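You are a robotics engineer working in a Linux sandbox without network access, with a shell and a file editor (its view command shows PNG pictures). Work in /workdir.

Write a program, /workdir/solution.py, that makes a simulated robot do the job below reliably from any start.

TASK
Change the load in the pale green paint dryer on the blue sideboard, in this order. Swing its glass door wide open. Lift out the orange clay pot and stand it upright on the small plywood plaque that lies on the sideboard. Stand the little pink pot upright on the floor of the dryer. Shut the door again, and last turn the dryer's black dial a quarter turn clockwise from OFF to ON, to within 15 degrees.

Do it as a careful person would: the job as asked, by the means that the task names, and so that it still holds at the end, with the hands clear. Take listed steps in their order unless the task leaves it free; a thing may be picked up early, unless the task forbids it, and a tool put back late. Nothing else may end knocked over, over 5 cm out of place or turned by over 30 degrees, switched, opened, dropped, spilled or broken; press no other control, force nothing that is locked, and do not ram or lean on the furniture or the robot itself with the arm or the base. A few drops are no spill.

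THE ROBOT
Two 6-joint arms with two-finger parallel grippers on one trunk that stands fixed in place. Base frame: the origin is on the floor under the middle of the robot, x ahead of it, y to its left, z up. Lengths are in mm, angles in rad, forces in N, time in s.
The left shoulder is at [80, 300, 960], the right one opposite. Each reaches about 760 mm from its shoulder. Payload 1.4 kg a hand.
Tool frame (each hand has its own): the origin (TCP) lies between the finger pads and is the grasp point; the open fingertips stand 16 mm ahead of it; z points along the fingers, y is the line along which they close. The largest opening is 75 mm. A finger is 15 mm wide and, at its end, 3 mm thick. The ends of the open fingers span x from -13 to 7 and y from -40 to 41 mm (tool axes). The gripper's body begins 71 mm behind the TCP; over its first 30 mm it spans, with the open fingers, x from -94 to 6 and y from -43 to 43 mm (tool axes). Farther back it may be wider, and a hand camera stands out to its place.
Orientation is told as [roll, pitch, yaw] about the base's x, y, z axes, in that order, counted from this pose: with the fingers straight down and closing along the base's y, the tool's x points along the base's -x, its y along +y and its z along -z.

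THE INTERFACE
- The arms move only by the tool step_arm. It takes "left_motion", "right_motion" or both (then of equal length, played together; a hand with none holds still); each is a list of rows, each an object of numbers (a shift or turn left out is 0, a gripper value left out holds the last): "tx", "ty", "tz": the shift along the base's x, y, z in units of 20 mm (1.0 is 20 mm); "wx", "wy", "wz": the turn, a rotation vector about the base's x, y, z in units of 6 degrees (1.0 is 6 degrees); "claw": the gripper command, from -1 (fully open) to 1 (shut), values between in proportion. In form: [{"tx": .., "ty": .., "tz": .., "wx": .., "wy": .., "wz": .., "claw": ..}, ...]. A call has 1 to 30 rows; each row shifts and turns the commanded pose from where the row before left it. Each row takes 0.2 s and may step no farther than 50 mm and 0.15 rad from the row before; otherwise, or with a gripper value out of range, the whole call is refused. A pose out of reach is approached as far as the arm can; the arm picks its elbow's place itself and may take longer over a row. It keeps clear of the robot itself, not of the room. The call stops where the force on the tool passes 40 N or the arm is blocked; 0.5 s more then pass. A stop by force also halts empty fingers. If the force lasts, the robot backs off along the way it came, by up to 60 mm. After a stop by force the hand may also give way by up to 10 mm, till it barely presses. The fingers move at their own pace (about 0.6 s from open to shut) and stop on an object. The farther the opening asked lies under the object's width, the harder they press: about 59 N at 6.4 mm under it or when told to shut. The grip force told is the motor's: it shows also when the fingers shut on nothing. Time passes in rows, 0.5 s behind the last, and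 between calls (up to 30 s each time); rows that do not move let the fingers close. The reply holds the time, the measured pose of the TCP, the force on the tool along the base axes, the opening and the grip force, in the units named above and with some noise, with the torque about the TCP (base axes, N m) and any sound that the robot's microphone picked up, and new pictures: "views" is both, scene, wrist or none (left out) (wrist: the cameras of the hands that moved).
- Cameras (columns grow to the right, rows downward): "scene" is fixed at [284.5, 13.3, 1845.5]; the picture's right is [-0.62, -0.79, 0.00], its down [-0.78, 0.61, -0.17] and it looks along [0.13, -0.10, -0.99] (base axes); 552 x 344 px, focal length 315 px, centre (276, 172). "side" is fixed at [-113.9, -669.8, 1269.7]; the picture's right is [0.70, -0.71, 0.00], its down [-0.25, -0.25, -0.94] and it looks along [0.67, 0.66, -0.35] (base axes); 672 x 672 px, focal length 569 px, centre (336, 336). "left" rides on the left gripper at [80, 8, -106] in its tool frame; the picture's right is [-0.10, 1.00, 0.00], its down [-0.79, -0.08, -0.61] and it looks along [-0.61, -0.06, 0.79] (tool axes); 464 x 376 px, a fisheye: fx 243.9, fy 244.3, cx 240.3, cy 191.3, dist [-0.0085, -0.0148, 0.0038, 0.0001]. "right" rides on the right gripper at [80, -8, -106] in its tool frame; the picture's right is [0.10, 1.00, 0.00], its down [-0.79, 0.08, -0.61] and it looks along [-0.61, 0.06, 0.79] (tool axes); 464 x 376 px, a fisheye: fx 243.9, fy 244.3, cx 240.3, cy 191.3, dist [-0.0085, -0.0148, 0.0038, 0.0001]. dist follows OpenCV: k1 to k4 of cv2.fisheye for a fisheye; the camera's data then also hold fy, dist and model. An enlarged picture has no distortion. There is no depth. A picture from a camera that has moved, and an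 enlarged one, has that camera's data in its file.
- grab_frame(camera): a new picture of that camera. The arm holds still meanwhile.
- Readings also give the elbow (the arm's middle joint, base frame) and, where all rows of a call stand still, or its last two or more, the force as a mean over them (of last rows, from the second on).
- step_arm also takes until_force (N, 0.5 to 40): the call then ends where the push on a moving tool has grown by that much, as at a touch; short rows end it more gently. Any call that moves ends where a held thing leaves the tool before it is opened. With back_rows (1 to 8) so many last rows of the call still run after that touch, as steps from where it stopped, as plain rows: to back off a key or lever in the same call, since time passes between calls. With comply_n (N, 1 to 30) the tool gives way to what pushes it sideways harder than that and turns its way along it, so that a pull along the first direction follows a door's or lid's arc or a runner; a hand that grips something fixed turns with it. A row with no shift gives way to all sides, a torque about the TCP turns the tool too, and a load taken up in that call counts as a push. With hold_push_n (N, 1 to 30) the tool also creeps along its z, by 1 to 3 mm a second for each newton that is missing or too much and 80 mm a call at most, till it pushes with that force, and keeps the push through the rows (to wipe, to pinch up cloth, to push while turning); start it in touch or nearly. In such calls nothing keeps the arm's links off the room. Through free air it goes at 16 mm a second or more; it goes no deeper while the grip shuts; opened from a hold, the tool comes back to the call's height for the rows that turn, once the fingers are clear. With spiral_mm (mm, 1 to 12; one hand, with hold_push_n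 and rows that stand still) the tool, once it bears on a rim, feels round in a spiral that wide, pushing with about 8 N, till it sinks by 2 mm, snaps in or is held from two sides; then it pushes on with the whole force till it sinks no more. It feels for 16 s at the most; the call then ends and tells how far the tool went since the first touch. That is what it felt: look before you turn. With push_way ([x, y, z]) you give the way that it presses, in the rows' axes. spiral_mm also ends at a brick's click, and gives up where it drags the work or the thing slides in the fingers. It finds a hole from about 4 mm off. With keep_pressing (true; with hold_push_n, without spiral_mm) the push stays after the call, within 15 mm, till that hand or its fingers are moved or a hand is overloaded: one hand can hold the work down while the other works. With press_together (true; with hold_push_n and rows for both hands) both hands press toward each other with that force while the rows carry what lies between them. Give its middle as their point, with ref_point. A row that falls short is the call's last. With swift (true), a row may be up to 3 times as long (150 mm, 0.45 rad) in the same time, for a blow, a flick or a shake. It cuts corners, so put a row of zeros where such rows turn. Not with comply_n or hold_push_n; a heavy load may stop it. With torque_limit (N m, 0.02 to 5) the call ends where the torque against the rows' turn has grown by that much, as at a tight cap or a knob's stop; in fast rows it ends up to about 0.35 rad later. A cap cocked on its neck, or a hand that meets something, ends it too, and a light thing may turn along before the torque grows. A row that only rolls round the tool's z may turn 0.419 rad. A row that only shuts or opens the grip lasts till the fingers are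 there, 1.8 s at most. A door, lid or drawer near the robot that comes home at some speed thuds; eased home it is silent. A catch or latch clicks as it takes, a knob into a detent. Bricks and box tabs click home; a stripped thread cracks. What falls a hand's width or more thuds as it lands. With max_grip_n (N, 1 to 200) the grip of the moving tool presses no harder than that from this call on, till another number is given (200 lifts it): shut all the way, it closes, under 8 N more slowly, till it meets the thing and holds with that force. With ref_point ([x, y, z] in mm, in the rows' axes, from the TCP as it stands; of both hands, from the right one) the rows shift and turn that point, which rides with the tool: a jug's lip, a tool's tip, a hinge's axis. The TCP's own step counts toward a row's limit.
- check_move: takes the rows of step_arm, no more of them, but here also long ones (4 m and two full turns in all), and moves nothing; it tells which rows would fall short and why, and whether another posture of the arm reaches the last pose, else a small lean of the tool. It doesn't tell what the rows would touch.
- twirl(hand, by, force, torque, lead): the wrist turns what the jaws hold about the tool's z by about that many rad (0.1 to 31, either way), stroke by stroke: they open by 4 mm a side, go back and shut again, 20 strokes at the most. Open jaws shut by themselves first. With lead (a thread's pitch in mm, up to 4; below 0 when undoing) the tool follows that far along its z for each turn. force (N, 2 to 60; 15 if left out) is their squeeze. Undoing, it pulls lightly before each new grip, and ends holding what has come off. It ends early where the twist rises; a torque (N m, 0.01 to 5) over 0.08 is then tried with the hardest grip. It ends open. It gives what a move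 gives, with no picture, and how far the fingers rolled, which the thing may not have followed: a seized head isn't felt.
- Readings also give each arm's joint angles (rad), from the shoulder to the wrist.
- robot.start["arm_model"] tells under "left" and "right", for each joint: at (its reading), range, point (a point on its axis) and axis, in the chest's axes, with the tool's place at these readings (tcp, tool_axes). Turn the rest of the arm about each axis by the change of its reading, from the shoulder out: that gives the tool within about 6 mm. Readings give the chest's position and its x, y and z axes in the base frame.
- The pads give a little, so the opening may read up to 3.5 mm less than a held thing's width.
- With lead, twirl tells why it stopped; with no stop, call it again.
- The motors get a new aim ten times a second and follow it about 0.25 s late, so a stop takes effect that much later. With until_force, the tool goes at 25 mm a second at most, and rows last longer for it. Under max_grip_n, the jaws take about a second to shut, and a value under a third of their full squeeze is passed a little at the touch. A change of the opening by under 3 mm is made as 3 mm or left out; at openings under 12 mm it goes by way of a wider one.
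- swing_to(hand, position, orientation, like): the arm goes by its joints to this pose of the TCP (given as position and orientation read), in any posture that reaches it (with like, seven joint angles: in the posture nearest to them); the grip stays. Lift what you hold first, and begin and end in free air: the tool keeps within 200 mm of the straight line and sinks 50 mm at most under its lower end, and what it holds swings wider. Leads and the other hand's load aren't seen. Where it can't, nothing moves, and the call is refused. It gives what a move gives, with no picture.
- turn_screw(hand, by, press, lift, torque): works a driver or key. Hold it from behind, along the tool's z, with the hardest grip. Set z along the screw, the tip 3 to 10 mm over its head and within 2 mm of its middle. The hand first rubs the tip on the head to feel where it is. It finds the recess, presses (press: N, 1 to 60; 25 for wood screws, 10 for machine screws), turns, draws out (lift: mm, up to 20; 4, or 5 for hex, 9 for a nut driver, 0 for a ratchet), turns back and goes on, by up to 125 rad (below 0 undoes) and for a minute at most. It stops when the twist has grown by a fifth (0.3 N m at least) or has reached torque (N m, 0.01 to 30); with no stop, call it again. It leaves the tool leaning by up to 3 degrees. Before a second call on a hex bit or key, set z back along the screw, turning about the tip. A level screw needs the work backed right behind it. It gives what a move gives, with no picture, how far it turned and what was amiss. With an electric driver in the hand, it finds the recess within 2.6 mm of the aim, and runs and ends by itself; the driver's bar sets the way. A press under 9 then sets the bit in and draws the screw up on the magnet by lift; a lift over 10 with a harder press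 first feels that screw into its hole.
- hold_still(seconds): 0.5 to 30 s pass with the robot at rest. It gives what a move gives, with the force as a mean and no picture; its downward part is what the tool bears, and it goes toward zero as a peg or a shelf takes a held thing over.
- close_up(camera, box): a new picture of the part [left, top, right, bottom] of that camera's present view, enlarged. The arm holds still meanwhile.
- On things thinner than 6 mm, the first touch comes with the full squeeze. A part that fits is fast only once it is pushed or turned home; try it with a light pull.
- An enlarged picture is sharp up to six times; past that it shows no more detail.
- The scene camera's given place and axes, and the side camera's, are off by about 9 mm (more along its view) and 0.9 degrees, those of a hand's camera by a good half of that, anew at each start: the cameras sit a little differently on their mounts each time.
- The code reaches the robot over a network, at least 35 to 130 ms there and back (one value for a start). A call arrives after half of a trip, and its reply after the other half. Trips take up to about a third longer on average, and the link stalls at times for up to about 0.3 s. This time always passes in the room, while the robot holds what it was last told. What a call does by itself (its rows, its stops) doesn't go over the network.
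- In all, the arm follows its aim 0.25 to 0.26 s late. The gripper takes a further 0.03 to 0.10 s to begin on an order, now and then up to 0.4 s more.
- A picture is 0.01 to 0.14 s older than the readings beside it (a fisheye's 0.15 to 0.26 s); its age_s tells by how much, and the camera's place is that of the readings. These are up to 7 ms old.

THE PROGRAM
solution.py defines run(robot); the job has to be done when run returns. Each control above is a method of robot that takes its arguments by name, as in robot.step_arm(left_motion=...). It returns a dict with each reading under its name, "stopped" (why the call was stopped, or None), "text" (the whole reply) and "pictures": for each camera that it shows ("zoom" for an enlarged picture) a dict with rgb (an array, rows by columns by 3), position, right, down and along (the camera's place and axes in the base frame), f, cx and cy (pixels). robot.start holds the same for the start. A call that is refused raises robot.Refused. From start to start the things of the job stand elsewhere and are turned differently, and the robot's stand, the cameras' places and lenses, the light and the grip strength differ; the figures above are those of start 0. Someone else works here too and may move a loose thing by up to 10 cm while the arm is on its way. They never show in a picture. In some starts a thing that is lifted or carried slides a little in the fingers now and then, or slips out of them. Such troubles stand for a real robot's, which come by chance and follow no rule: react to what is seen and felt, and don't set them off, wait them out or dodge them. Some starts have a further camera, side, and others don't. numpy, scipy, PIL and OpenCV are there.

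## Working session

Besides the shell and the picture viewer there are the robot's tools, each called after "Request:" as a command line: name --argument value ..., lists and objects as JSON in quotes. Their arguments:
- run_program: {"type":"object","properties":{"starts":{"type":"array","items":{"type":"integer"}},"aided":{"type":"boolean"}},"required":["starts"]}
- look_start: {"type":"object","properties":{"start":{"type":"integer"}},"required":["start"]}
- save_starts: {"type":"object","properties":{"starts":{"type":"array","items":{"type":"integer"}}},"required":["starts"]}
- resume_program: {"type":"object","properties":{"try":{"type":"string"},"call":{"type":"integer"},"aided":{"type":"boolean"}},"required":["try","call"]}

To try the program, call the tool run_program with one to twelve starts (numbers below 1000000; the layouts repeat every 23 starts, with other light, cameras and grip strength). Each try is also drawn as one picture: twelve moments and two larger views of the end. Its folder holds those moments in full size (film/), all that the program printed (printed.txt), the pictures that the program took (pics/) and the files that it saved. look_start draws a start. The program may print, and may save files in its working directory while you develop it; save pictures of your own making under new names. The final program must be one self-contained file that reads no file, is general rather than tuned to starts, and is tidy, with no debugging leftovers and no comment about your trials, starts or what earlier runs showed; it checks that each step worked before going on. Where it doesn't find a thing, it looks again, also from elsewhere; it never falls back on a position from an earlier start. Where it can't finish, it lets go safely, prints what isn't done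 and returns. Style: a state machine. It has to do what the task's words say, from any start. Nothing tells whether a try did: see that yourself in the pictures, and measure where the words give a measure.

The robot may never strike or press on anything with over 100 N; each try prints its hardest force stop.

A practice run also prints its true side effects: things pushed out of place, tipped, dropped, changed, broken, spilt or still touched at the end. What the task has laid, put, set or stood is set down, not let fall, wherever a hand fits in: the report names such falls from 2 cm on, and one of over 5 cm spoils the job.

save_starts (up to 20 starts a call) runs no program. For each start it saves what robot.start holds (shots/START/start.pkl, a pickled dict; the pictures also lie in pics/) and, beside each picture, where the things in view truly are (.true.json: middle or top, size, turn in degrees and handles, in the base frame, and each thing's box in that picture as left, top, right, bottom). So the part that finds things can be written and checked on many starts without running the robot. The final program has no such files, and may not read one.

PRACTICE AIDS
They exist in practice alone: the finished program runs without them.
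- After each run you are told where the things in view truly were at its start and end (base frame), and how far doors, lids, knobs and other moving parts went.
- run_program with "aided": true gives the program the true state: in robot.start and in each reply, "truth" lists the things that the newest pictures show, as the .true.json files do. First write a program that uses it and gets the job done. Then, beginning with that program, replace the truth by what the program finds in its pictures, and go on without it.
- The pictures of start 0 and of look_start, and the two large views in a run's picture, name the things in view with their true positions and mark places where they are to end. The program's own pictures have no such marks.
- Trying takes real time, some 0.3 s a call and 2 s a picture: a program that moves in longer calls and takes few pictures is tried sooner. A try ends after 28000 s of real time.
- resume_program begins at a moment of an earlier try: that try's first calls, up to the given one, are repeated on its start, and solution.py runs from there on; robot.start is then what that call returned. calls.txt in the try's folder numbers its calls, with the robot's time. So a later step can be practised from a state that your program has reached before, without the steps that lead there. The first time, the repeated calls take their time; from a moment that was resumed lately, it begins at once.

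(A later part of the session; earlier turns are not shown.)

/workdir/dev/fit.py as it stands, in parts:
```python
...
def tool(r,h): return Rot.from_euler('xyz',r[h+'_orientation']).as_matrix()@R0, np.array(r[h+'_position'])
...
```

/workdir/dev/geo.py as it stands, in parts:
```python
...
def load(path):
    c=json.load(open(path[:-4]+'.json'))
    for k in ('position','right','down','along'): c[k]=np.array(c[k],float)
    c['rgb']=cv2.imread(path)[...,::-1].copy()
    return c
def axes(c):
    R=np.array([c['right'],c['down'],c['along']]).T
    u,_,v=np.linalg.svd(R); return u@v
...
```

View /workdir/dev/a.png

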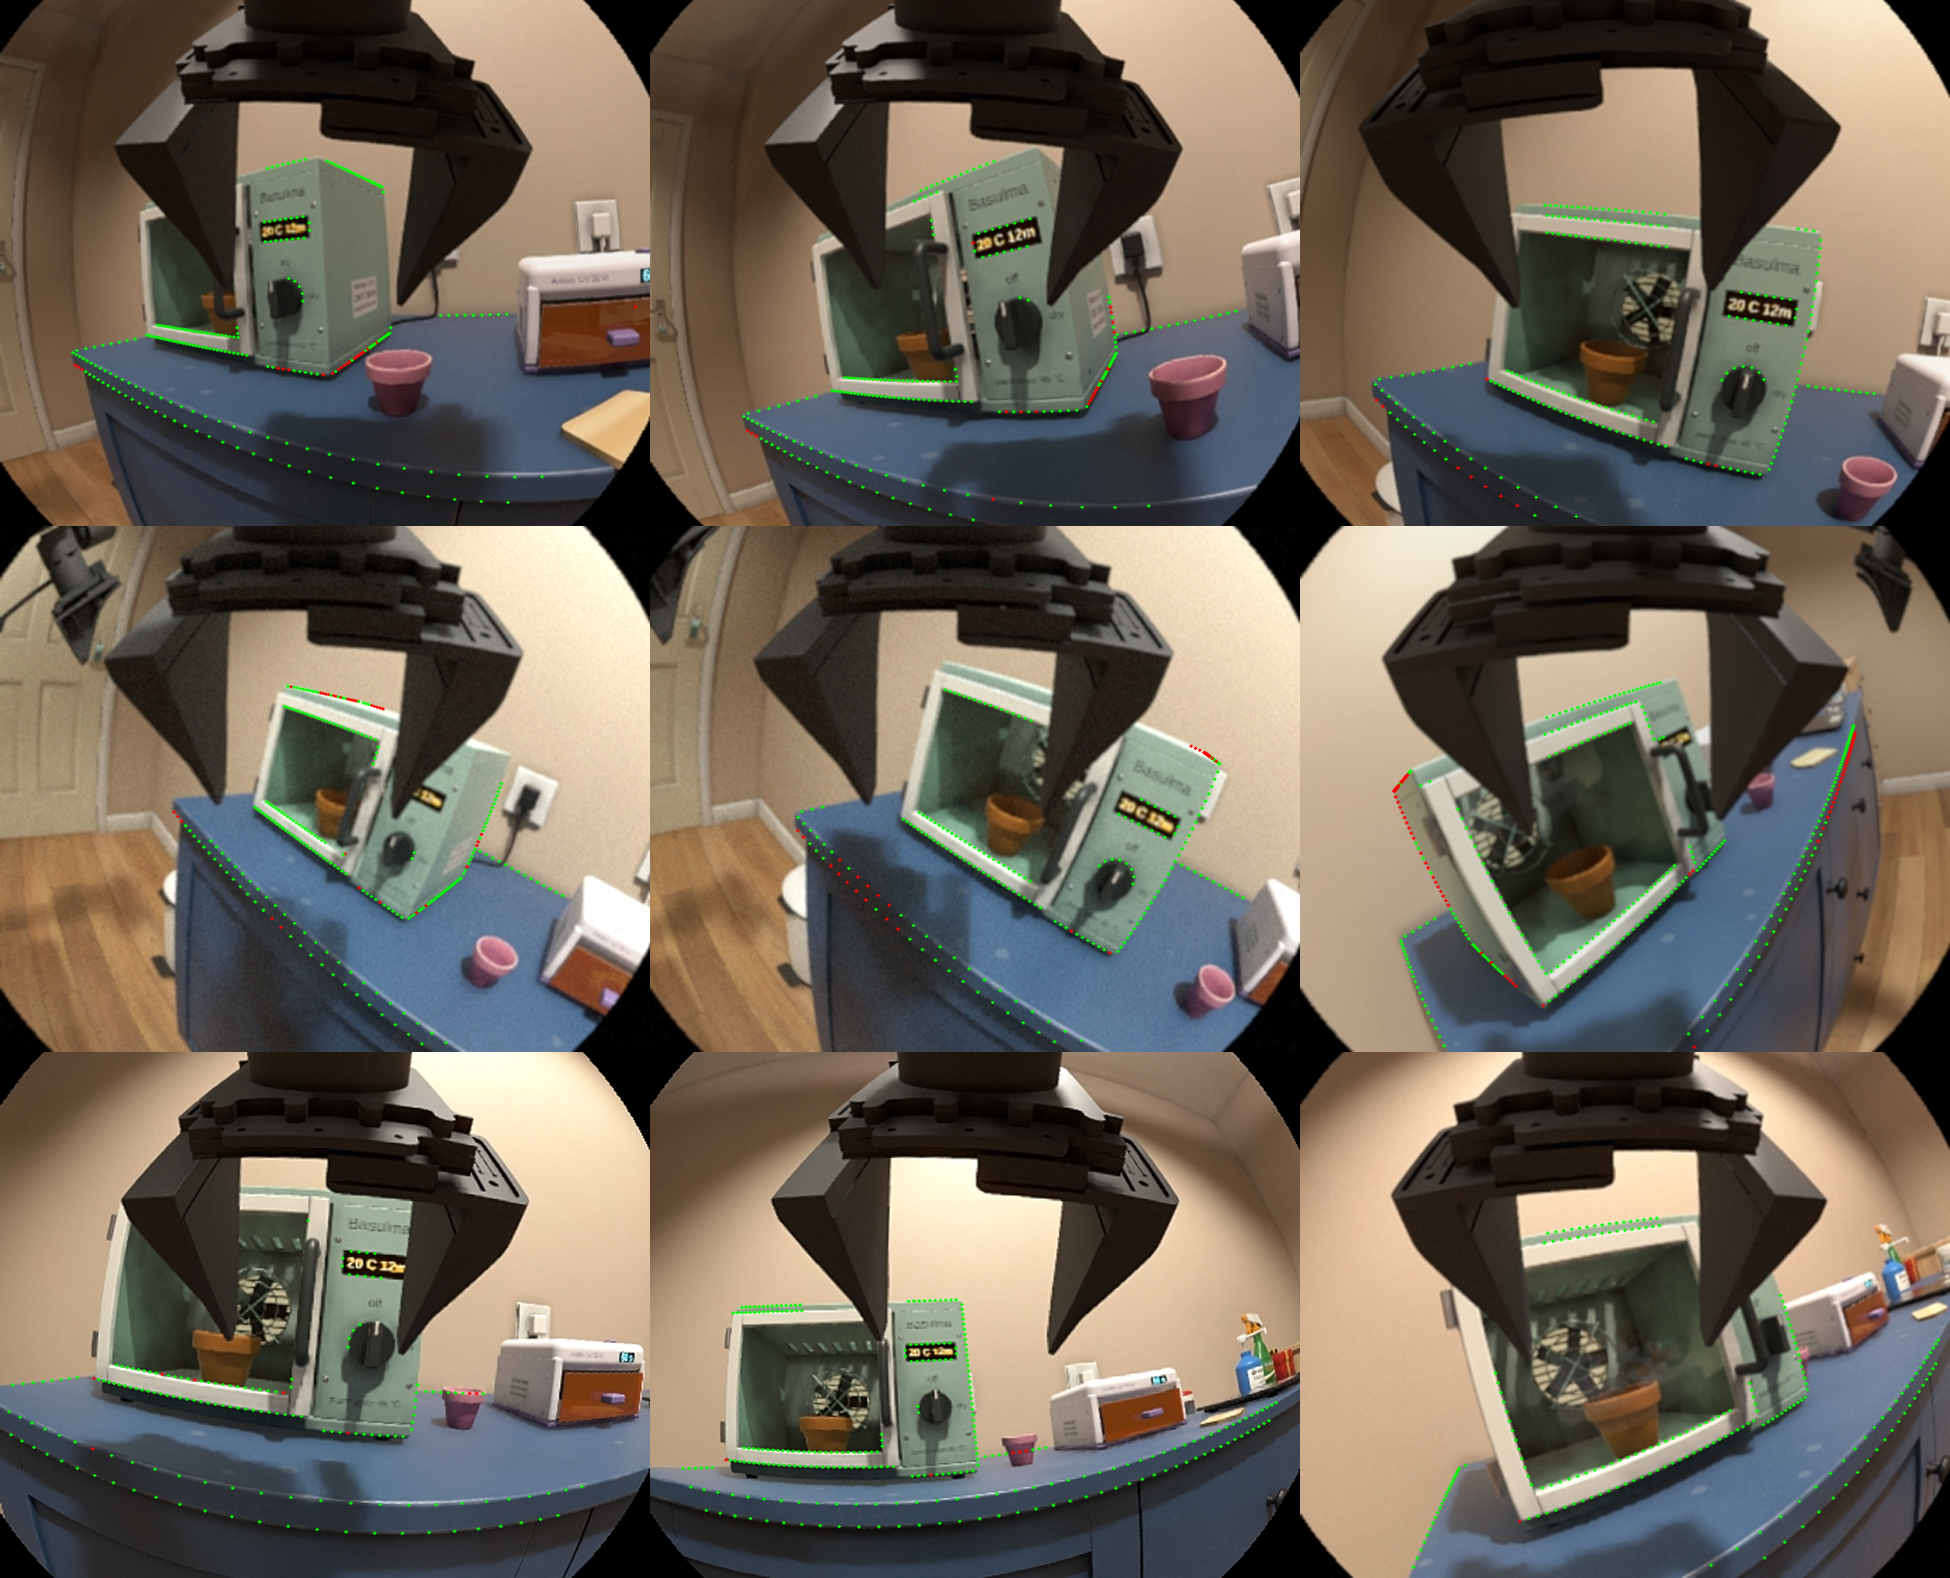

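```bash
cd /workdir/dev; cat > kin.py <<'E'
from geo import *
IDX=[0,1,3,4,5,6]
def fk(m,q,chest=np.array([0,0,960.]),full=False):
    R=np.eye(3); p=np.zeros(3); ax=[];pts=[]
    for i in IDX:
        a=np.array(m['axis'][i]); a=a/np.linalg.norm(a); o=np.array(m['point'][i])
        ax.append(R@a); pts.append(R@o+p+chest)
        Q=Rot.from_rotvec(a*(q[i]-m['at'][i])).as_matrix()
        p=p+R@(o-Q@o); R=R@Q
    T=R@np.array(m['tool_axes']).T; t=R@np.array(m['tcp'])+p+chest
    return (T,t,np.array(ax),np.array(pts)) if full else (T,t)
E
cat > t3.py <<'E'
from fit import *; from kin import *
np.set_printoptions(suppress=True,linewidth=200)
A=pickle.load(open('allr2.pkl','rb'))
def feats(m,q):
    T,t,ax,pts=fk(m,q,full=True)
    masses=[(1,(pts[1]+pts[2])/2,1.3),(2,(pts[2]+pts[3])/2,.9),(3,pts[4],.45),(4,pts[4]+T[:,2]*20,.4),(5,t-T[:,2]*95-T[:,0]*40,.7)]
    tau=np.zeros(6)
    for j,c,ms in masses:
        for i in range(j+1): tau[i]+=np.cross((c-pts[i])/1000,[0,0,-9.81*ms])@ax[i]
    return T,t,ax,pts,tau
for s in (0,1,2):
  st=pickle.load(open(f'../shots/{s}/start.pkl','rb'))
  for h in ('right','left'):
    m=st['arm_model'][h]
    V=[a for a in A if a['s']==s and a['h']==h and a['k']=='view']
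    rows=[]; lastq=None; sg=np.zeros(6)
    for a in V:
        q=np.array(a['r'][h+'_joint angles']); T,t,ax,pts,tau=feats(m,q); Rt,pt=tool(a['r'],h)
        if lastq is not None:
            dq=(q-lastq)[IDX]; sg=np.where(abs(dq)>.02,np.sign(dq),sg)
        lastq=q
        c=a['c']; cp=c['position']
        y=np.r_[Rot.from_matrix(a['R']@axes(c).T).as_rotvec(),a['p']+a['O']-cp]
        Jq=np.vstack([ax.T,np.cross(ax,cp-pts).T]); Jm=np.block([[Rt,np.zeros((3,3))],[np.zeros((3,3)),Rt]])
        Wt=np.linalg.cholesky(np.linalg.inv(a['f']['cov']*.3+np.diag([.001**2]*3+[.4**2]*3))).T
        if a['f']['n']>.8*a['f']['vis']: rows.append((y,Jq,Jm,tau,sg.copy(),Wt,np.linalg.norm(t-pt)))
    print(s,h,len(rows),'fk err',np.max([r[6] for r in rows]).round(1))
    for name in ('mount','off','off+grav','off+grav+lash','off+grav+lash+obj'):
        X=[];Y=[]
        for y,Jq,Jm,tau,sg,Wt,_ in rows:
            B=[Jm]; pr=[.01]*3+[8]*3
            if 'off' in name: B.append(Jq); pr+=[.04]*6
            if 'grav' in name: B.append(Jq*tau); pr+=[.005,.005,.005,.02,.02,.02]
            if 'lash' in name: B.append(Jq*sg); pr+=[.01]*6
            if 'obj' in name: B.append(np.eye(6)[:,3:]); pr+=[10]*3
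            X.append(np.hstack(B)); Y.append(y)
        Xw=np.vstack([r[5]@x for r,x in zip(rows,X)]); Yw=np.hstack([r[5]@y for r,y in zip(rows,Y)])
        x=np.linalg.solve(Xw.T@Xw+np.diag(1/np.array(pr)**2),Xw.T@Yw)
        res=np.array([y-xx@x for y,xx in zip(Y,X)])
        print('  %-18s'%name,'chi',np.sqrt(np.mean((Yw-Xw@x)**2)).round(2),'rms',np.degrees(res[:,:3].std(0)).round(2),res[:,3:].std(0).round(1),'| mount',np.degrees(x[:3]).round(1),x[3:6].round(1),*[np.degrees(x[k:k+6]).round(2) if len(x)-k>=6 else x[k:].round(1) for k in range(6,len(x),6)])
E
python3 t3.py
```

```text
0 right 24 fk err 1.0
  mount              chi 7.21 rms [0.85 0.16 0.22] [3.1 3.5 1.5] | mount [-0.1  0.6  2.4] [2.8 0.7 1. ]
  off                chi 1.98 rms [0.08 0.17 0.17] [1.  2.1 1.3] | mount [ 0.2 -0.3 -0.1] [-3.1 -2.2  0.2] [-0.73  0.49  0.08  1.03 -0.82  1.81]
  off+grav           chi 1.9 rms [0.06 0.14 0.16] [1.  2.1 1.3] | mount [ 0.1 -0.3 -0.1] [-2.8 -2.1  0.8] [-0.73  0.25  0.29  0.43 -0.81  1.76] [ 0.    0.02 -0.04  0.59  0.13 -0.04]
  off+grav+lash      chi 1.69 rms [0.08 0.16 0.17] [1.  1.9 1.3] | mount [ 0.2 -0.3 -0.1] [-2.4 -2.1  0.2] [-0.68  0.43  0.04  0.6  -0.81  1.79] [ 0.    0.01 -0.02  0.44  0.07 -0.01] [-0.13 -0.05 -0.05 -0.09 -0.14 -0.09]
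  off+grav+lash+obj  chi 1.51 rms [0.1  0.16 0.17] [1.  1.7 1.1] | mount [ 0.3 -0.4 -0. ] [-0.3 -1.1 -1. ] [-0.45 -0.22  0.81  0.46 -0.82  1.9 ] [ 0.    0.04 -0.02  0.35  0.23 -0.04] [-0.13 -0.07 -0.06 -0.07 -0.12 -0.08] [ 5.1 -1.2  1.6]
0 left 21 fk err 1.0
  mount              chi 8.74 rms [0.85 1.11 0.29] [2.  3.1 2.7] | mount [-1.7  1.3 -0.8] [-7.3 -4.2 16.5]
  off                chi 3.84 rms [0.29 0.35 0.21] [1.8 2.6 2. ] | mount [-0.2  0.1 -0.1] [-11.2  -2.5  16.1] [ 0.27  1.02 -1.3   2.53  1.46  1.45]
  off+grav           chi 3.57 rms [0.24 0.3  0.19] [1.9 2.3 2. ] | mount [-0.   0.3 -0. ] [-11.6  -2.1  18.1] [ 0.43 -0.16  0.12  2.6   1.82  1.62] [ 0.    0.08 -0.18  0.02  0.29 -0.81]
  off+grav+lash      chi 3.51 rms [0.24 0.3  0.19] [1.7 2.3 2.1] | mount [ 0.   0.3 -0. ] [-11.3  -1.9  17.7] [ 0.44  0.07 -0.09  2.83  1.84  1.6 ] [ 0.    0.07 -0.16 -0.14  0.4  -0.75] [-0.09  0.06  0.01 -0.08 -0.03 -0.06]
  off+grav+lash+obj  chi 3.47 rms [0.23 0.3  0.19] [1.7 2.2 2. ] | mount [-0.1  0.2 -0.1] [-9.7 -2.9 17.4] [ 0.6  -0.12  0.27  2.78  1.81  1.7 ] [ 0.    0.07 -0.16 -0.24  0.36 -0.75] [-0.07  0.05  0.   -0.07 -0.02 -0.02] [2.9 1.1 1.9]
1 right 23 fk err 0.7
  mount              chi 7.1 rms [0.78 0.45 0.25] [2.5 4.  3.2] | mount [-0.9  0.6 -1. ] [  5.6 -11.9   6.2]
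  off                chi 2.85 rms [0.16 0.46 0.27] [1.9 2.7 2.6] | mount [ 0.1 -0.2 -0.1] [ 2.4 -6.3  4.3] [-0.79  0.65 -0.48  1.15 -1.77 -1.12]
  off+grav           chi 2.79 rms [0.15 0.44 0.3 ] [1.9 2.8 2.4] | mount [ 0.  -0.2 -0.1] [ 2.8 -6.4  4.4] [-0.74  0.41 -0.75  0.45 -1.66 -1.1 ] [ 0.    0.03  0.04  0.55 -0.55  0.35]
  off+grav+lash      chi 2.69 rms [0.15 0.44 0.28] [1.8 2.8 2.2] | mount [-0.  -0.2 -0.1] [ 3.  -6.3  3.6] [-0.73  0.71 -0.99  0.4  -1.6  -1.04] [ 0.    0.01  0.06  0.59 -0.8  -0.15] [-0.16 -0.   -0.04 -0.   -0.21 -0.09]
  off+grav+lash+obj  chi 2.55 rms [0.18 0.43 0.28] [1.7 3.  2.3] | mount [ 0.3 -0.5 -0.1] [ 5.5 -4.3  7. ] [-0.39  1.11 -0.47 -0.33 -1.74 -0.87] [ 0.   -0.01  0.05  0.72 -0.46 -0.03] [-0.16 -0.02 -0.05  0.01 -0.24 -0.05] [ 1.6 -4.5  6.9]
1 left 14 fk err 0.8
  mount              chi 3.54 rms [0.29 0.28 0.2 ] [1.6 2.  1.8] | mount [ 0.5 -0.9  1.3] [-8.9  3.4  7.3]
  off                chi 2.16 rms [0.17 0.19 0.18] [1.3 1.1 2. ] | mount [-0.2 -0.5 -0.1] [-9.5  2.1  7.8] [ 0.07 -0.76  0.82 -0.61 -0.74 -1.28]
  off+grav           chi 1.96 rms [0.14 0.2  0.2 ] [1.3 1.  1.6] | mount [-0.1 -0.4 -0. ] [-9.4  2.4  8.1] [ 0.15 -1.29  1.22 -0.97 -0.59 -1.15] [ 0.    0.07 -0.07  0.33 -0.42 -0.65]
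  off+grav+lash      chi 1.91 rms [0.15 0.19 0.21] [1.3 1.  1.7] | mount [-0.1 -0.4 -0. ] [-9.1  2.4  8.2] [ 0.17 -1.22  1.48 -0.96 -0.6  -1.12] [ 0.    0.06 -0.12  0.38 -0.26 -0.47] [ 0.    0.01 -0.04 -0.02  0.08  0.05]
  off+grav+lash+obj  chi 1.7 rms [0.12 0.18 0.19] [1.3 0.9 1.3] | mount [ 0.2 -0.5 -0. ] [-6.5  4.9  8.3] [-0.3  -0.94  1.51 -1.95 -0.59 -1.44] [0.   0.08 0.05 0.17 0.17 0.01] [-0.05 -0.11 -0.08 -0.06  0.04  0.02] [ 0.3 -5.4  7.7]
2 right 23 fk err 1.0
  mount              chi 9.57 rms [0.81 1.39 0.4 ] [2.1 3.4 4.7] | mount [ 2.1  0.9 -2.6] [ 4.6 -5.2  3.2]
  off                chi 3.97 rms [0.29 0.41 0.28] [1.6 3.4 2.9] | mount [ 0.9 -0.7 -0.3] [1.8 0.5 1.6] [ 0.58  1.5  -1.68  2.49  2.03 -1.54]
  off+grav           chi 3.78 rms [0.23 0.38 0.27] [1.7 3.3 2.8] | mount [ 0.9 -0.6 -0.2] [1.2 0.4 2. ] [ 0.63  1.02 -0.86  3.26  2.11 -1.52] [ 0.    0.03 -0.09 -0.69  0.02 -0.56]
  off+grav+lash      chi 3.47 rms [0.22 0.4  0.27] [1.8 3.1 2.5] | mount [ 1.  -0.7 -0.1] [0.8 0.3 0.8] [ 0.66  1.36 -2.4   3.11  2.07 -1.62] [ 0.    0.01  0.17 -0.68  0.33 -1.72] [-0.2   0.17 -0.01  0.05 -0.13 -0.17]
  off+grav+lash+obj  chi 3.37 rms [0.21 0.41 0.27] [1.9 2.9 2.5] | mount [ 0.9 -0.7 -0.1] [ 3.6 -1.   0.2] [ 0.55  0.96 -1.52  3.1   2.07 -1.71] [ 0.    0.03  0.15 -0.95  0.42 -1.47] [-0.21  0.17 -0.02  0.05 -0.15 -0.16] [2.7 3.8 3.4]
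2 left 23 fk err 1.0
  mount              chi 14.76 rms [1.83 0.84 0.36] [2.8 4.3 3.8] | mount [-0.5  1.2 -0.2] [ 2.1  1.2 10.6]
  off                chi 5.12 rms [0.34 0.42 0.21] [2.5 2.3 3.2] | mount [-0.3 -0.9 -0.3] [-5.8  1.9 10.2] [ 0.1   1.5  -1.91  4.2   0.26  0.32]
  off+grav           chi 4.9 rms [0.32 0.43 0.22] [2.4 2.1 3.1] | mount [-0.3 -0.7 -0.3] [-5.5  1.9 11.6] [0.18 0.73 0.81 3.69 0.39 0.32] [ 0.    0.05 -0.44  0.56 -0.24  0.31]
  off+grav+lash      chi 4.64 rms [0.3  0.42 0.21] [2.3 1.9 3.1] | mount [-0.3 -0.8 -0.3] [-4.8  1.8 11.5] [0.14 0.88 1.81 3.1  0.38 0.34] [ 0.    0.04 -0.63  1.09 -0.   -0.32] [-0.12 -0.05 -0.12  0.16 -0.01 -0.07]
  off+grav+lash+obj  chi 4.62 rms [0.29 0.42 0.21] [2.2 1.9 3. ] | mount [-0.5 -0.8 -0.3] [-4.6  0.1 11.4] [0.4  0.75 2.22 3.04 0.35 0.49] [ 0.    0.04 -0.67  1.07 -0.02 -0.45] [-0.1  -0.05 -0.12  0.17  0.01 -0.06] [1.8 3.1 0.4]
```

```bash
cd /workdir/dev; cat > t4.py <<'E'
exec(open('t3.py').read().split('for s in (0,1,2):')[0])
def camtrue(m,q,dq,mount,c,Rt,pt):
    T0,t0=fk(m,q); q2=q.copy(); q2[IDX]+=dq; T,t=fk(m,q2)
    D=T@T0.T; Rn=D@Rt; pn=t+D@(pt-t0)
    Rc=Rt.T@axes(c); pc=Rt.T@(c['position']-pt)
    return Rn@Rot.from_rotvec(mount[:3]).as_matrix()@Rc, pn+Rn@(pc+mount[3:])
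for s,h in ((0,'left'),(2,'left'),(2,'right'),(0,'right')):
    st=pickle.load(open(f'../shots/{s}/start.pkl','rb')); m=st['arm_model'][h]
    V=[a for a in A if a['s']==s and a['h']==h and a['k']=='view' and a['f']['n']>.8*a['f']['vis']]
    def one(a,dq,mount):
        R,p=camtrue(m,np.array(a['r'][h+'_joint angles']),dq,mount,a['c'],*tool(a['r'],h))
        y=np.r_[Rot.from_matrix(a['R']@R.T).as_rotvec(),a['p']+a['O']-p]
        return np.linalg.cholesky(np.linalg.inv(a['f']['cov']*.3+np.diag([.0005**2]*3+[.2**2]*3))).T@y,y
    x=least_squares(lambda x:np.r_[np.hstack([one(a,x[:6],x[6:])[0] for a in V]),x[:6]/.04,x[6:9]/.005,x[9:]/10],np.zeros(12),x_scale=[.01]*9+[5]*3,loss='soft_l1').x
    print(s,h,np.degrees(x[:9]).round(2),x[9:].round(1))
    for a in V:
        q=np.array(a['r'][h+'_joint angles'])
        d=least_squares(lambda d:np.r_[one(a,x[:6]+d,x[6:])[0],d/.01],np.zeros(6),x_scale=.01).x; y=one(a,x[:6],x[6:])[1]
        print('  q',q[IDX].round(2),'tau',feats(m,q)[4][3:].round(2),'d',np.degrees(d).round(1),'y',np.degrees(y[:3]).round(1),y[3:].round(1))
E
python3 t4.py
```

```text
0 left [ 0.23  1.08 -1.11  2.27  1.36  1.57 -0.27  0.09  0.  ] [-12.8  -3.4  14.9]
  q [ 0.07 -0.42  2.38  0.43  1.32 -0.26] tau [1.37 0.1  0.  ] d [ 0.2  0.7  0.  -0.9  0.   0.1] y [-0.1 -0.3 -0.1] [ 3.2 -0.8 -3.1]
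  q [ 0.07 -0.42  2.38  0.43  1.32 -0.26] tau [1.37 0.1  0.  ] d [ 0.2  0.7 -0.2 -0.6  0.   0.1] y [-0.1 -0.1 -0.2] [ 3.4 -1.1 -2. ]
  q [ 0.07 -0.42  2.39  0.42  1.32 -0.26] tau [1.37 0.1  0.  ] d [ 0.4  0.2  0.1 -0.5  0.2  0.3] y [ 0.2 -0.2  0.3] [-0.9 -5.8  0.7]
  q [ 0.35 -0.19  2.32  0.05  1.37 -0.16] tau [1.55 0.06 0.  ] d [-0.3  0.1  0.3 -0.5 -0.1 -0.1] y [ 0.  -0.1  0.1] [ 0.7  1.9 -2.3]
  q [0.83 0.21 1.74 0.59 2.12 0.66] tau [ 1.17 -0.23 -0.  ] d [-0.   0.1  0.  -0.2  0.2  0. ] y [ 0.  -0.2  0.1] [ 0.5 -0.2 -0.8]
  q [ 0.59  0.17  2.33 -0.52  1.88  0.51] tau [ 1.66 -0.06 -0.01] d [ 0.3 -0.   0.6 -0.6 -0.  -0.1] y [ 0.  -0.2 -0.4] [-2.2 -0.2 -2.5]
  q [ 0.81  0.22  2.39 -0.62  2.05 -0.22] tau [ 1.61 -0.11  0.01] d [-0.8 -0.5  0.5 -0.1 -0.8 -0.3] y [-0.1  0.1 -0.1] [1.7 5.1 0.1]
  q [0.64 0.95 0.36 1.33 1.87 0.19] tau [ 1.07 -0.14  0.  ] d [ 0.1  0.5  0.8  0.9  0.1 -0.1] y [ 1.2  1.4 -0.3] [-3.9  2.8 -6.5]
  q [ 0.53 -0.02  1.97  0.23  1.72  0.03] tau [ 1.55 -0.05  0.  ] d [-0.  -0.2  0.3 -0.4 -0.2 -0.1] y [-0.2 -0.3 -0.2] [ 0.   0.1 -0.4]
  q [0.86 0.52 1.66 0.34 2.27 0.7 ] tau [ 1.17 -0.29  0.  ] d [-0.1 -0.2  0.   0.1 -0.1 -0.1] y [-0.1  0.  -0.1] [0.  1.3 1.7]
  q [-0.04  0.09  1.75  0.7   1.07 -0.38] tau [ 1.17  0.22 -0.  ] d [ 0.6 -0.2 -0.  -0.1  0.6  0.7] y [ 0.2 -0.   0.3] [-0.8 -3.8  1.4]
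  q [0.74 0.11 1.99 0.21 1.88 0.37] tau [ 1.44 -0.11 -0.  ] d [-0.2 -0.2  0.3 -0.1 -0.1 -0.2] y [ 0.1 -0.1 -0. ] [ 0.2  2.5 -1.1]
  q [0.89 0.87 0.83 0.94 2.41 1.25] tau [ 1.01 -0.36 -0.01] d [-0.   0.2 -0.5  0.1 -0.2 -0.3] y [-0.   0.1 -0. ] [ 0.9 -1.6  0.9]
  q [ 0.32  0.38  1.45  0.62  1.34 -0.07] tau [ 1.3  0.1 -0. ] d [ 0.1 -0.2  0.1  0.1  0.2  0.1] y [ 0.1 -0.1  0.2] [-0.8  0.   0.9]
  q [0.68 0.39 1.6  0.32 1.99 0.5 ] tau [ 1.42 -0.15 -0.  ] d [ 0.2 -0.4  0.7 -0.3  0.1 -0. ] y [-0.1 -0.3 -0.3] [-2.5  1.3 -1.7]
  q [-0.06  0.29  2.7  -1.12  0.75 -0.05] tau [ 1.54  0.12 -0.  ] d [ 0.5  0.1 -0.2  0.1  0.5  0.1] y [0.1 0.1 0.1] [ 0.8 -2.2  0.1]
  q [0.69 0.56 1.23 0.82 2.07 0.83] tau [ 1.1  -0.22 -0.  ] d [ 0.2 -0.3  0.2 -0.2  0.2  0. ] y [-0.1 -0.5 -0.2] [-1.6 -0.3  0. ]
  q [ 0.75  0.23  2.16 -0.17  1.9   0.19] tau [ 1.51 -0.11  0.  ] d [-0.6 -0.4  0.6 -0.4 -0.5 -0.4] y [-0.1 -0.1 -0.2] [ 1.6  5.4 -1.1]
  q [ 0.48 -0.08  1.86  0.73  1.6   0.  ] tau [ 1.24 -0.01  0.  ] d [-0.1  0.3 -0.1 -0.2 -0.  -0.1] y [-0.  -0.1  0. ] [ 1.8  0.1 -0.4]
  q [1.06 0.54 1.58 0.47 2.49 1.23] tau [ 1.06 -0.37 -0.01] d [-0.3 -0.1  0.1 -0.4 -0.3 -0.6] y [-0.1  0.2 -0.4] [1.2 2.7 0.5]
  q [ 0.57  0.44  2.27 -0.8   1.78  0.12] tau [ 1.68 -0.04 -0.  ] d [-0.1 -0.5  0.5  0.1 -0.1  0. ] y [-0.   0.2 -0.1] [-2.   1.7  0.8]
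2 left [-0.12  1.33 -1.28  3.67  0.3   0.53 -0.12 -0.85 -0.01] [-8.8  1.3  9.1]
  q [ 0.06 -0.43  2.38  0.44  1.32 -0.26] tau [ 1.37  0.1  -0.  ] d [-0.2  0.8 -0.2 -0.6 -0.1 -0.1] y [-0.2 -0.1 -0.1] [ 3.7  1.7 -2.3]
  q [ 0.07 -0.43  2.38  0.44  1.32 -0.26] tau [ 1.37  0.1  -0.  ] d [-0.2  0.7  0.1 -0.8 -0.1 -0.1] y [-0.3 -0.2 -0.4] [ 4.6  5.2 -3.9]
  q [ 0.07 -0.42  2.38  0.44  1.32 -0.26] tau [ 1.37  0.1  -0.  ] d [-0.1  0.5  0.  -0.6  0.   0. ] y [-0.1 -0.2  0.1] [ 2.5  0.6 -2.2]
  q [ 0.07 -0.42  2.38  0.44  1.32 -0.26] tau [ 1.37  0.1  -0.  ] d [ 0.1  0.8 -0.1 -0.7  0.1  0.1] y [-0.  -0.1  0.1] [ 2.9 -0.5 -2.3]
  q [ 0.85  0.41  1.94 -0.06  2.55  0.32] tau [ 1.29 -0.31  0.01] d [-0.2  0.1  0.7 -1.2 -0.2 -0.5] y [-0.1 -0.4 -0.4] [ 1.3  3.2 -4.2]
  q [-0.38  0.01  2.27  0.02  0.77 -0.52] tau [ 1.34  0.27 -0.  ] d [ 0.7 -0.2  0.6 -0.8  0.4  0.7] y [-0.  0. -0.] [-0.1 -4.9 -1.3]
  q [0.6  1.03 0.31 1.37 2.04 0.6 ] tau [ 0.97 -0.22  0.  ] d [ 0.2  0.9  1.2  1.2 -0.   0.3] y [1.6 1.8 0. ] [ -7.4   1.9 -13.2]
  q [0.56 0.61 1.06 0.96 1.86 0.1 ] tau [ 1.07 -0.14  0.01] d [ 0.3 -0.4 -0.1  0.1  0.2  0.1] y [-0.1 -0.5 -0.1] [-1.2 -1.1  2.8]
  q [0.64 0.31 1.74 0.37 1.94 0.49] tau [ 1.34 -0.14 -0.  ] d [-0.1 -0.1  0.3 -0.3 -0.1 -0.3] y [ 0.  -0.1 -0.2] [ 0.   1.4 -1.5]
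  q [ 0.44  0.43  1.89 -0.09  1.78 -0.04] tau [ 1.52 -0.07  0.  ] d [-0.  -0.8  0.9 -0.3 -0.2 -0.2] y [-0.1 -0.3 -0.4] [-2.4  1.8  0.8]
  q [ 0.23 -0.05  2.22  0.18  1.49  0.18] tau [ 1.42  0.04 -0.01] d [ 0.4 -0.2  0.1  0.  -0.   0.1] y [-0.1 -0.1 -0.3] [-1.  -1.9  0.4]
  q [0.72 0.54 1.45 0.51 2.32 0.51] tau [ 1.17 -0.3   0.  ] d [ 0.1 -0.   0.4 -0.6  0.  -0.1] y [-0.1 -0.4 -0.2] [-0.2 -0.3 -1.9]
  q [0.61 0.04 2.2  0.19 1.97 0.58] tau [ 1.31 -0.16 -0.  ] d [ 0.3  0.2 -0.3 -0.  -0.1 -0.1] y [ 0.  -0.  -0.3] [ 0.2 -3.7  0. ]
  q [ 0.39  0.3   2.09 -0.36  1.74 -0.14] tau [ 1.65 -0.04  0.01] d [ 0.3 -0.5  1.  -0.5  0.3  0. ] y [ 0.1 -0.3 -0. ] [-3.5  0.2 -1.9]
  q [0.64 0.44 1.73 0.22 1.99 0.31] tau [ 1.34 -0.16  0.  ] d [-0.2 -0.4  0.4 -0.3 -0.1 -0.3] y [-0.  -0.3 -0.2] [-0.1  2.4  0.4]
  q [ 0.56  0.45  2.03 -0.48  2.04 -0.05] tau [ 1.61 -0.1   0.01] d [ 0.2 -0.4  0.9 -0.6 -0.  -0.1] y [-0.  -0.4 -0.4] [-2.   1.3 -2.3]
  q [-0.29  0.21  1.84  0.42  0.89 -0.85] tau [1.23 0.27 0.  ] d [ 0.4 -0.1  0.  -0.2  0.2  0.5] y [-0.   0.   0.1] [ 0.5 -2.8  0.6]
  q [0.74 0.37 1.64 0.67 2.2  1.2 ] tau [ 0.99 -0.28 -0.01] d [ 0.2  0.5 -0.7 -0.2  0.  -0.1] y [-0.2 -0.3 -0.2] [ 1.9 -3.9  0.3]
  q [ 0.   -0.02  2.    0.56  1.07 -0.97] tau [1.18 0.21 0.01] d [-0.1  0.7 -0.9  0.   0.2 -0.1] y [ 0.2 -0.1  0.1] [4.  1.2 1.2]
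  q [ 0.21 -0.29  2.47 -0.09  1.46 -0.35] tau [1.62 0.03 0.01] d [-0.2  0.4  0.5 -0.7 -0.1 -0.1] y [0.1 0.  0.1] [ 0.2  1.3 -3.6]
  q [ 0.38  0.09  1.87  0.43  1.54 -0.27] tau [1.38 0.01 0.  ] d [-0.5 -0.3  0.2  0.1 -0.  -0.3] y [ 0.1 -0.1  0.2] [0.  3.4 0.6]
  q [-0.22  0.38  1.89  0.33  0.78 -0.72] tau [ 1.05  0.34 -0.  ] d [ 0.3  0.2 -0.9  0.6  0.1  0. ] y [ 0.   0.  -0.3] [ 3.2 -0.7  2.3]
  q [-0.22  0.28  2.11 -0.02  0.8  -0.44] tau [ 1.29  0.28 -0.  ] d [ 0.3 -0.3 -0.   0.2  0.3  0.2] y [0.1 0.2 0. ] [-0.5 -1.8  1.6]
2 right [ 0.56  1.44 -1.59  2.35  2.09 -1.74  0.79 -0.54 -0.02] [1.2 0.4 1.9]
  q [ 0.05 -0.42  2.39  0.42  1.31 -0.28] tau [1.37 0.1  0.  ] d [ 0.7  0.   0.4 -0.8  0.5  0.9] y [ 0.1 -0.1 -0.6] [-1.1  6.7 -1.2]
  q [ 0.05 -0.42  2.39  0.42  1.31 -0.28] tau [1.37 0.1  0.  ] d [ 0.6  0.1  0.3 -0.8  0.4  0.8] y [ 0.  -0.  -0.6] [-1.2  7.6 -0.4]
  q [ 0.06 -0.42  2.39  0.42  1.31 -0.28] tau [1.37 0.1  0.  ] d [ 0.5 -0.2  0.4 -0.4  0.4  0.8] y [-0.1  0.1 -0.8] [-4.1  8.1  2.1]
  q [ 0.06 -0.42  2.39  0.42  1.31 -0.28] tau [1.37 0.1  0.  ] d [ 0.6  0.1  0.3 -0.7  0.4  0.8] y [ 0.1 -0.1 -0.5] [-0.7  6.1 -1.1]
  q [0.8  1.03 0.38 1.23 2.18 0.93] tau [ 1.05 -0.27 -0.  ] d [-0.   0.3  0.5  0.3 -0.1 -0.2] y [-0.9  0.5  0.2] [-2.2 -2.  -6.4]
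  q [0.72 0.61 1.65 0.01 2.12 0.48] tau [ 1.44 -0.18 -0.  ] d [ 0.5 -0.2 -0.5  0.4  0.5  0.3] y [ 0.2 -0.4 -0.2] [-1.   4.8  4. ]
  q [0.53 0.13 1.72 0.52 1.58 0.32] tau [ 1.4   0.   -0.01] d [ 0.6 -0.1 -0.1  0.3  0.5  0.5] y [-0.2  0.  -0.2] [-2.7  3.5  1.1]
  q [ 0.09 -0.03  1.94  0.7   1.03 -0.57] tau [ 1.08  0.24 -0.  ] d [ 0.3 -0.1 -0.2  0.1  0.3  0.3] y [-0.2  0.  -0.2] [-0.8  2.2  1.8]
  q [ 0.61  0.18  2.25 -0.2   1.73  0.06] tau [ 1.51 -0.05  0.  ] d [ 0.1 -0.6  0.3  0.4  0.5  0.2] y [-0.2 -0.  -0.5] [-2.5 -0.2  2.1]
  q [ 0.09 -0.12  2.17  0.53  1.16 -0.96] tau [1.15 0.17 0.01] d [ 0.3  0.  -0.2  0.1  0.4  0.3] y [-0.4  0.1 -0.4] [-1.4  2.8  3.1]
  q [ 0.39  0.2   1.73  0.39  1.46 -0.31] tau [1.45 0.04 0.  ] d [-0.2 -2.4  4.  -2.8  0.1 -0.6] y [ 0.1 -1.7  0.1] [-6.8 -5.9 -6.6]
  q [ 0.55  0.16  1.68  0.71  1.5  -0.04] tau [ 1.19  0.03 -0.  ] d [-0.3 -0.2 -0.   0.1  0.  -0.1] y [ 0.  -0.1 -0.2] [ 0.8 -2.6  0.5]
  q [0.87 0.92 0.33 1.39 2.13 0.42] tau [ 1.05 -0.26  0.01] d [ 0.3  0.5  0.2 -0.1  0.1  0.4] y [-0.3  0.3 -0.1] [-1.5  3.8 -4.2]
  q [0.65 0.59 1.19 0.78 1.74 0.26] tau [ 1.18 -0.07 -0.  ] d [ 0.1 -0.2 -0.1  0.3  0.2  0.1] y [-0.1 -0.  -0.1] [-1.1  1.   1.9]
  q [ 0.55 -0.01  1.81  0.7   1.54  0.15] tau [ 1.25  0.02 -0.  ] d [ 0.5  0.4 -0.9  0.6  0.6  0.6] y [-0.5  0.1 -0.6] [-1.2  5.6  3.5]
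  q [ 0.81  0.48  1.97 -0.28  2.27  0.03] tau [ 1.46 -0.21  0.01] d [ 0.2 -0.3  0.1  0.7  0.6  0.5] y [-0.2  0.1 -0.8] [-2.9  1.2  1.9]
  q [0.89 0.18 1.91 0.3  2.34 0.81] tau [ 1.29 -0.28 -0.  ] d [ 0.3  0.4 -0.  -0.3  0.4  0.1] y [-0.1 -0.3 -0.1] [-0.   1.9 -2. ]
  q [ 0.04 -0.09  2.25  0.21  1.13 -0.02] tau [ 1.35  0.18 -0.01] d [ 0.7 -0.6  0.5 -0.3  0.4  0.8] y [ 0.1 -0.1 -0.2] [-3.   5.6  1.2]
  q [0.83 0.91 0.55 1.27 2.01 0.57] tau [ 0.95 -0.21  0.  ] d [-0.1  0.4 -0.2  0.3  0.2  0. ] y [-0.7  0.4 -0.4] [ 1.  1. -1.]
  q [ 0.2   0.24  1.53  0.85  1.2  -0.77] tau [1.1  0.16 0.  ] d [ 0.3  0.  -0.5  0.5  0.5  0.3] y [-0.5  0.1 -0.4] [-1.2  2.   3.6]
  q [ 0.95  0.33  2.31 -0.53  2.53  0.73] tau [ 1.42 -0.23 -0.01] d [ 0.1 -0.1  0.1 -0.2  0.1 -0.2] y [-0.1 -0.2  0.1] [-0.3 -0.3  0.3]
  q [-0.09  0.32  2.16 -0.08  0.66 -1.04] tau [1.24 0.32 0.01] d [ 0.3 -0.6  0.1  0.5  0.6  0.2] y [-0.5  0.2 -0.2] [-2.3  1.3  3.4]
  q [ 0.6  -0.14  2.5  -0.29  1.73  0.42] tau [ 1.63 -0.04 -0.01] d [ 0.1 -0.3  0.7 -0.4  0.1  0. ] y [-0.  -0.1 -0. ] [-1.8 -1.2 -1.7]
0 right [-0.72  0.59  0.01  1.   -0.81  1.7   0.15 -0.32 -0.01] [-3.1 -1.7 -0.3]
  q [ 0.07 -0.43  2.37  0.44  1.32 -0.27] tau [1.37 0.1  0.  ] d [ 0.3  0.4  0.  -0.6  0.4  0.4] y [-0.1 -0.1 -0.4] [ 1.2  3.  -0.7]
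  q [ 0.07 -0.43  2.38  0.44  1.32 -0.26] tau [1.37 0.1  0.  ] d [-0.   0.3  0.1 -0.6  0.1  0.1] y [ 0.  -0.2 -0.2] [ 1.5  0.2 -1.6]
  q [ 0.07 -0.43  2.38  0.44  1.32 -0.26] tau [ 1.37  0.1  -0.  ] d [-0.   0.1  0.1 -0.4  0.1  0.1] y [ 0.  -0.2 -0.1] [ 1.5  0.1 -1.4]
  q [ 0.07 -0.43  2.38  0.44  1.32 -0.26] tau [1.37 0.1  0.  ] d [ 0.4  0.4  0.1 -0.7  0.3  0.4] y [-0.  -0.1 -0.2] [ 1.2  2.9 -1.3]
  q [0.84 0.22 1.68 0.43 2.1  0.16] tau [ 1.38 -0.2   0.01] d [-0.4 -0.5  1.3 -0.9 -0.3 -0.4] y [-0.  -0.1  0.2] [ 0.4 -5.4 -3.1]
  q [-0.    0.23  2.07 -0.01  1.12 -0.26] tau [ 1.43  0.16 -0.  ] d [ 0.2 -0.2  0.1  0.1  0.1  0.2] y [ 0.  0. -0.] [-0.8  1.4  1. ]
  q [-0.03  0.22  1.44  0.96  1.28 -0.33] tau [ 1.1   0.13 -0.  ] d [ 0.6 -0.2 -0.1  0.1  0.2  0.4] y [-0.1 -0.   0.1] [-0.6  3.9  1.9]
  q [-0.18  0.38  1.58  0.69  0.82 -1.13] tau [1.01 0.32 0.  ] d [ 0.1  0.1 -0.2  0.1  0.1 -0. ] y [-0.1  0.   0.1] [1.  0.6 0.3]
  q [0.53 0.66 0.86 0.96 1.88 0.8 ] tau [ 1.28 -0.12 -0.01] d [ 0.2 -0.2  0.2 -0.1 -0.1 -0.1] y [ 0.1 -0.   0.3] [-1.3  0.6  0.1]
  q [-0.18 -0.23  2.57 -0.13  1.04 -0.48] tau [1.48 0.16 0.  ] d [ 0.6  0.3  0.1 -0.7  0.5  0.6] y [ 0.   0.  -0.3] [ 0.2  4.7 -1.2]
  q [0.61 0.81 0.87 0.98 2.04 0.76] tau [ 1.04 -0.21 -0.  ] d [-0.  -0.2  0.3 -0.3 -0.1 -0.1] y [ 0.1 -0.6  0.1] [-1.   0.  -1.3]
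  q [0.67 0.27 1.62 0.71 1.91 0.46] tau [ 1.11 -0.15  0.  ] d [-0.2 -0.1  0.2 -0.2  0.1 -0.1] y [-0.  -0.2 -0. ] [ 0.5 -1.4 -1.3]
  q [-0.07  0.32  2.1  -0.22  0.85 -0.63] tau [1.44 0.22 0.  ] d [-0.1  0.  -0.1  0.4 -0.1 -0.1] y [0.  0.2 0. ] [-0.2 -0.7  0.2]
  q [0.24 0.41 1.2  0.94 1.44 0.16] tau [ 1.18  0.06 -0.01] d [ 0.2 -0.1 -0.3  0.4  0.2  0.2] y [-0.1  0.1 -0.1] [-0.9  1.4  2.3]
  q [ 0.83  0.73  1.54 -0.02  2.62  0.19] tau [ 1.28 -0.31  0.01] d [-0.3  0.1  0.2 -0.3 -0.2 -0.2] y [-0.   0.1  0.1] [ 1.2 -2.6 -1.6]
  q [ 0.42 -0.08  2.44 -0.37  1.6   0.13] tau [ 1.67 -0.01 -0.  ] d [ 0.4  0.2  0.1 -0.1  0.6  0.2] y [-0.2  0.2 -0.3] [-1.3  2.  -1.3]
  q [ 0.25 -0.09  2.43 -0.09  1.47 -0.36] tau [1.51 0.03 0.01] d [ 0.   0.   0.1 -0.1 -0.   0. ] y [ 0.1 -0.   0. ] [ 0.   0.3 -0.4]
  q [-0.11 -0.02  2.49 -0.18  0.78 -0.86] tau [1.37 0.26 0.01] d [-0.1  0.2 -0.3  0.3  0.1 -0.1] y [-0.1  0.1  0. ] [ 1.1 -1.2  0.2]
  q [-0.19  0.06  2.02  0.45  0.88 -0.74] tau [1.16 0.28 0.  ] d [ 0.3  0.1 -0.  -0.2  0.1  0.2] y [-0.  -0.1  0.1] [0.8 1.9 0. ]
  q [-0.17  0.54  1.75  0.18  0.54 -0.65] tau [ 1.13  0.37 -0.  ] d [-0.1 -0.  -0.4  0.8  0.2 -0.2] y [-0.1  0.2 -0.1] [ 0.1 -1.6  1.4]
  q [-0.02  0.02  2.05  0.39  1.04 -0.29] tau [ 1.26  0.22 -0.01] d [ 0.1 -0.1  0.1 -0.2  0.2  0.2] y [-0.1 -0.  -0.2] [-0.4  1.   0.1]
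  q [ 0.15  0.33  2.04 -0.24  1.13 -0.03] tau [ 1.55  0.13 -0.01] d [-0.1 -0.4  0.3  0.2  0.1  0. ] y [-0.   0.2 -0.2] [-2.  -0.9  0.7]
  q [0.7  0.31 1.41 0.81 2.03 0.56] tau [ 1.19 -0.2   0.  ] d [-0.  -0.2  0.6 -0.5 -0.1 -0.2] y [ 0.1 -0.1  0.3] [-0.3 -1.  -2. ]
  q [0.74 0.7  0.73 1.32 1.92 0.75] tau [ 0.93 -0.16 -0.  ] d [-0.2 -0.1  0.  -0.1 -0.1 -0.3] y [ 0.2 -0.1  0.2] [ 1.1 -3.1  0.5]
```

```bash
cd /workdir; cat > solution.py <<'E'
import numpy as np, pickle
from scipy.spatial.transform import Rotation as Rot
R0=np.diag([-1.,1,-1])
def pose(r,h): return np.array(r[h+'_position']), Rot.from_euler('xyz',r[h+'_orientation']).as_matrix()@R0
def aim(yaw,pitch,roll=0): return Rot.from_euler('ZYZ',[yaw,pitch-90,0],degrees=True).as_matrix()@R0@Rot.from_euler('z',roll,degrees=True).as_matrix()
def run(robot):
    out=[]
    cmd={h:pose(robot.start,h) for h in('left','right')}
    def go(tag,h,p,R,claw=None):
        p0,Ra=cmd[h]; d=np.array(p)-p0; w=Rot.from_matrix(R@Ra.T).as_rotvec()
        n=int(max(np.linalg.norm(d)/30,np.linalg.norm(w)/0.12))+1
        rows=[dict(tx=d[0]/n/20,ty=d[1]/n/20,tz=d[2]/n/20,wx=np.degrees(w[0])/n/6,wy=np.degrees(w[1])/n/6,wz=np.degrees(w[2])/n/6)]*n+[{}]*3
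        if claw is not None: rows[0]=dict(rows[0],claw=claw); rows+=[{}]*3
        r=robot.step_arm(**{h+'_motion':rows},views='wrist' if tag else 'none'); cmd[h]=(np.array(p,float),R)
        pp,RR=pose(r,h)
        if np.linalg.norm(pp-p)>10 or r['stopped']: print(tag,r['text'])
        if tag: out.append((tag,h,r))
    T={t['name']:t for t in robot.start['truth']}
    O=np.array(T['dryer dial']['pivot'])+[0,130,-80]
    out.append(('start',O,robot.start))
    go('survey','left',[330,220,1000],aim(-20,22)); go('survey','right',[330,-220,1000],aim(15,22))
    go('half','left',[330,220,1000],aim(-20,22),-0.1); go('half','right',[330,-220,1000],aim(15,22),-0.1)
    go('handle','left',O+[-110,-55,90],aim(-20,15),-0.2)
    go(None,'left',[330,220,1000],aim(-20,22))
    go('top','right',[450,-280,1000],aim(0,50),-1)
    for nm,tag in(('painted mini pot','pink'),('spare plaque','plaque')):
        c=np.array(T[nm]['centre']); a=np.arctan2(c[1]+300,c[0]-60); a=min(a,.15)
        go(tag,'right',[c[0]-90*np.cos(a),c[1]-90*np.sin(a),900],aim(np.degrees(a),42))
    go('dial','right',O+[-90,-130,85],aim(0,20),-0.2)
    pickle.dump(out,open('out.pkl','wb'))
E
```

```text
(no output)
```

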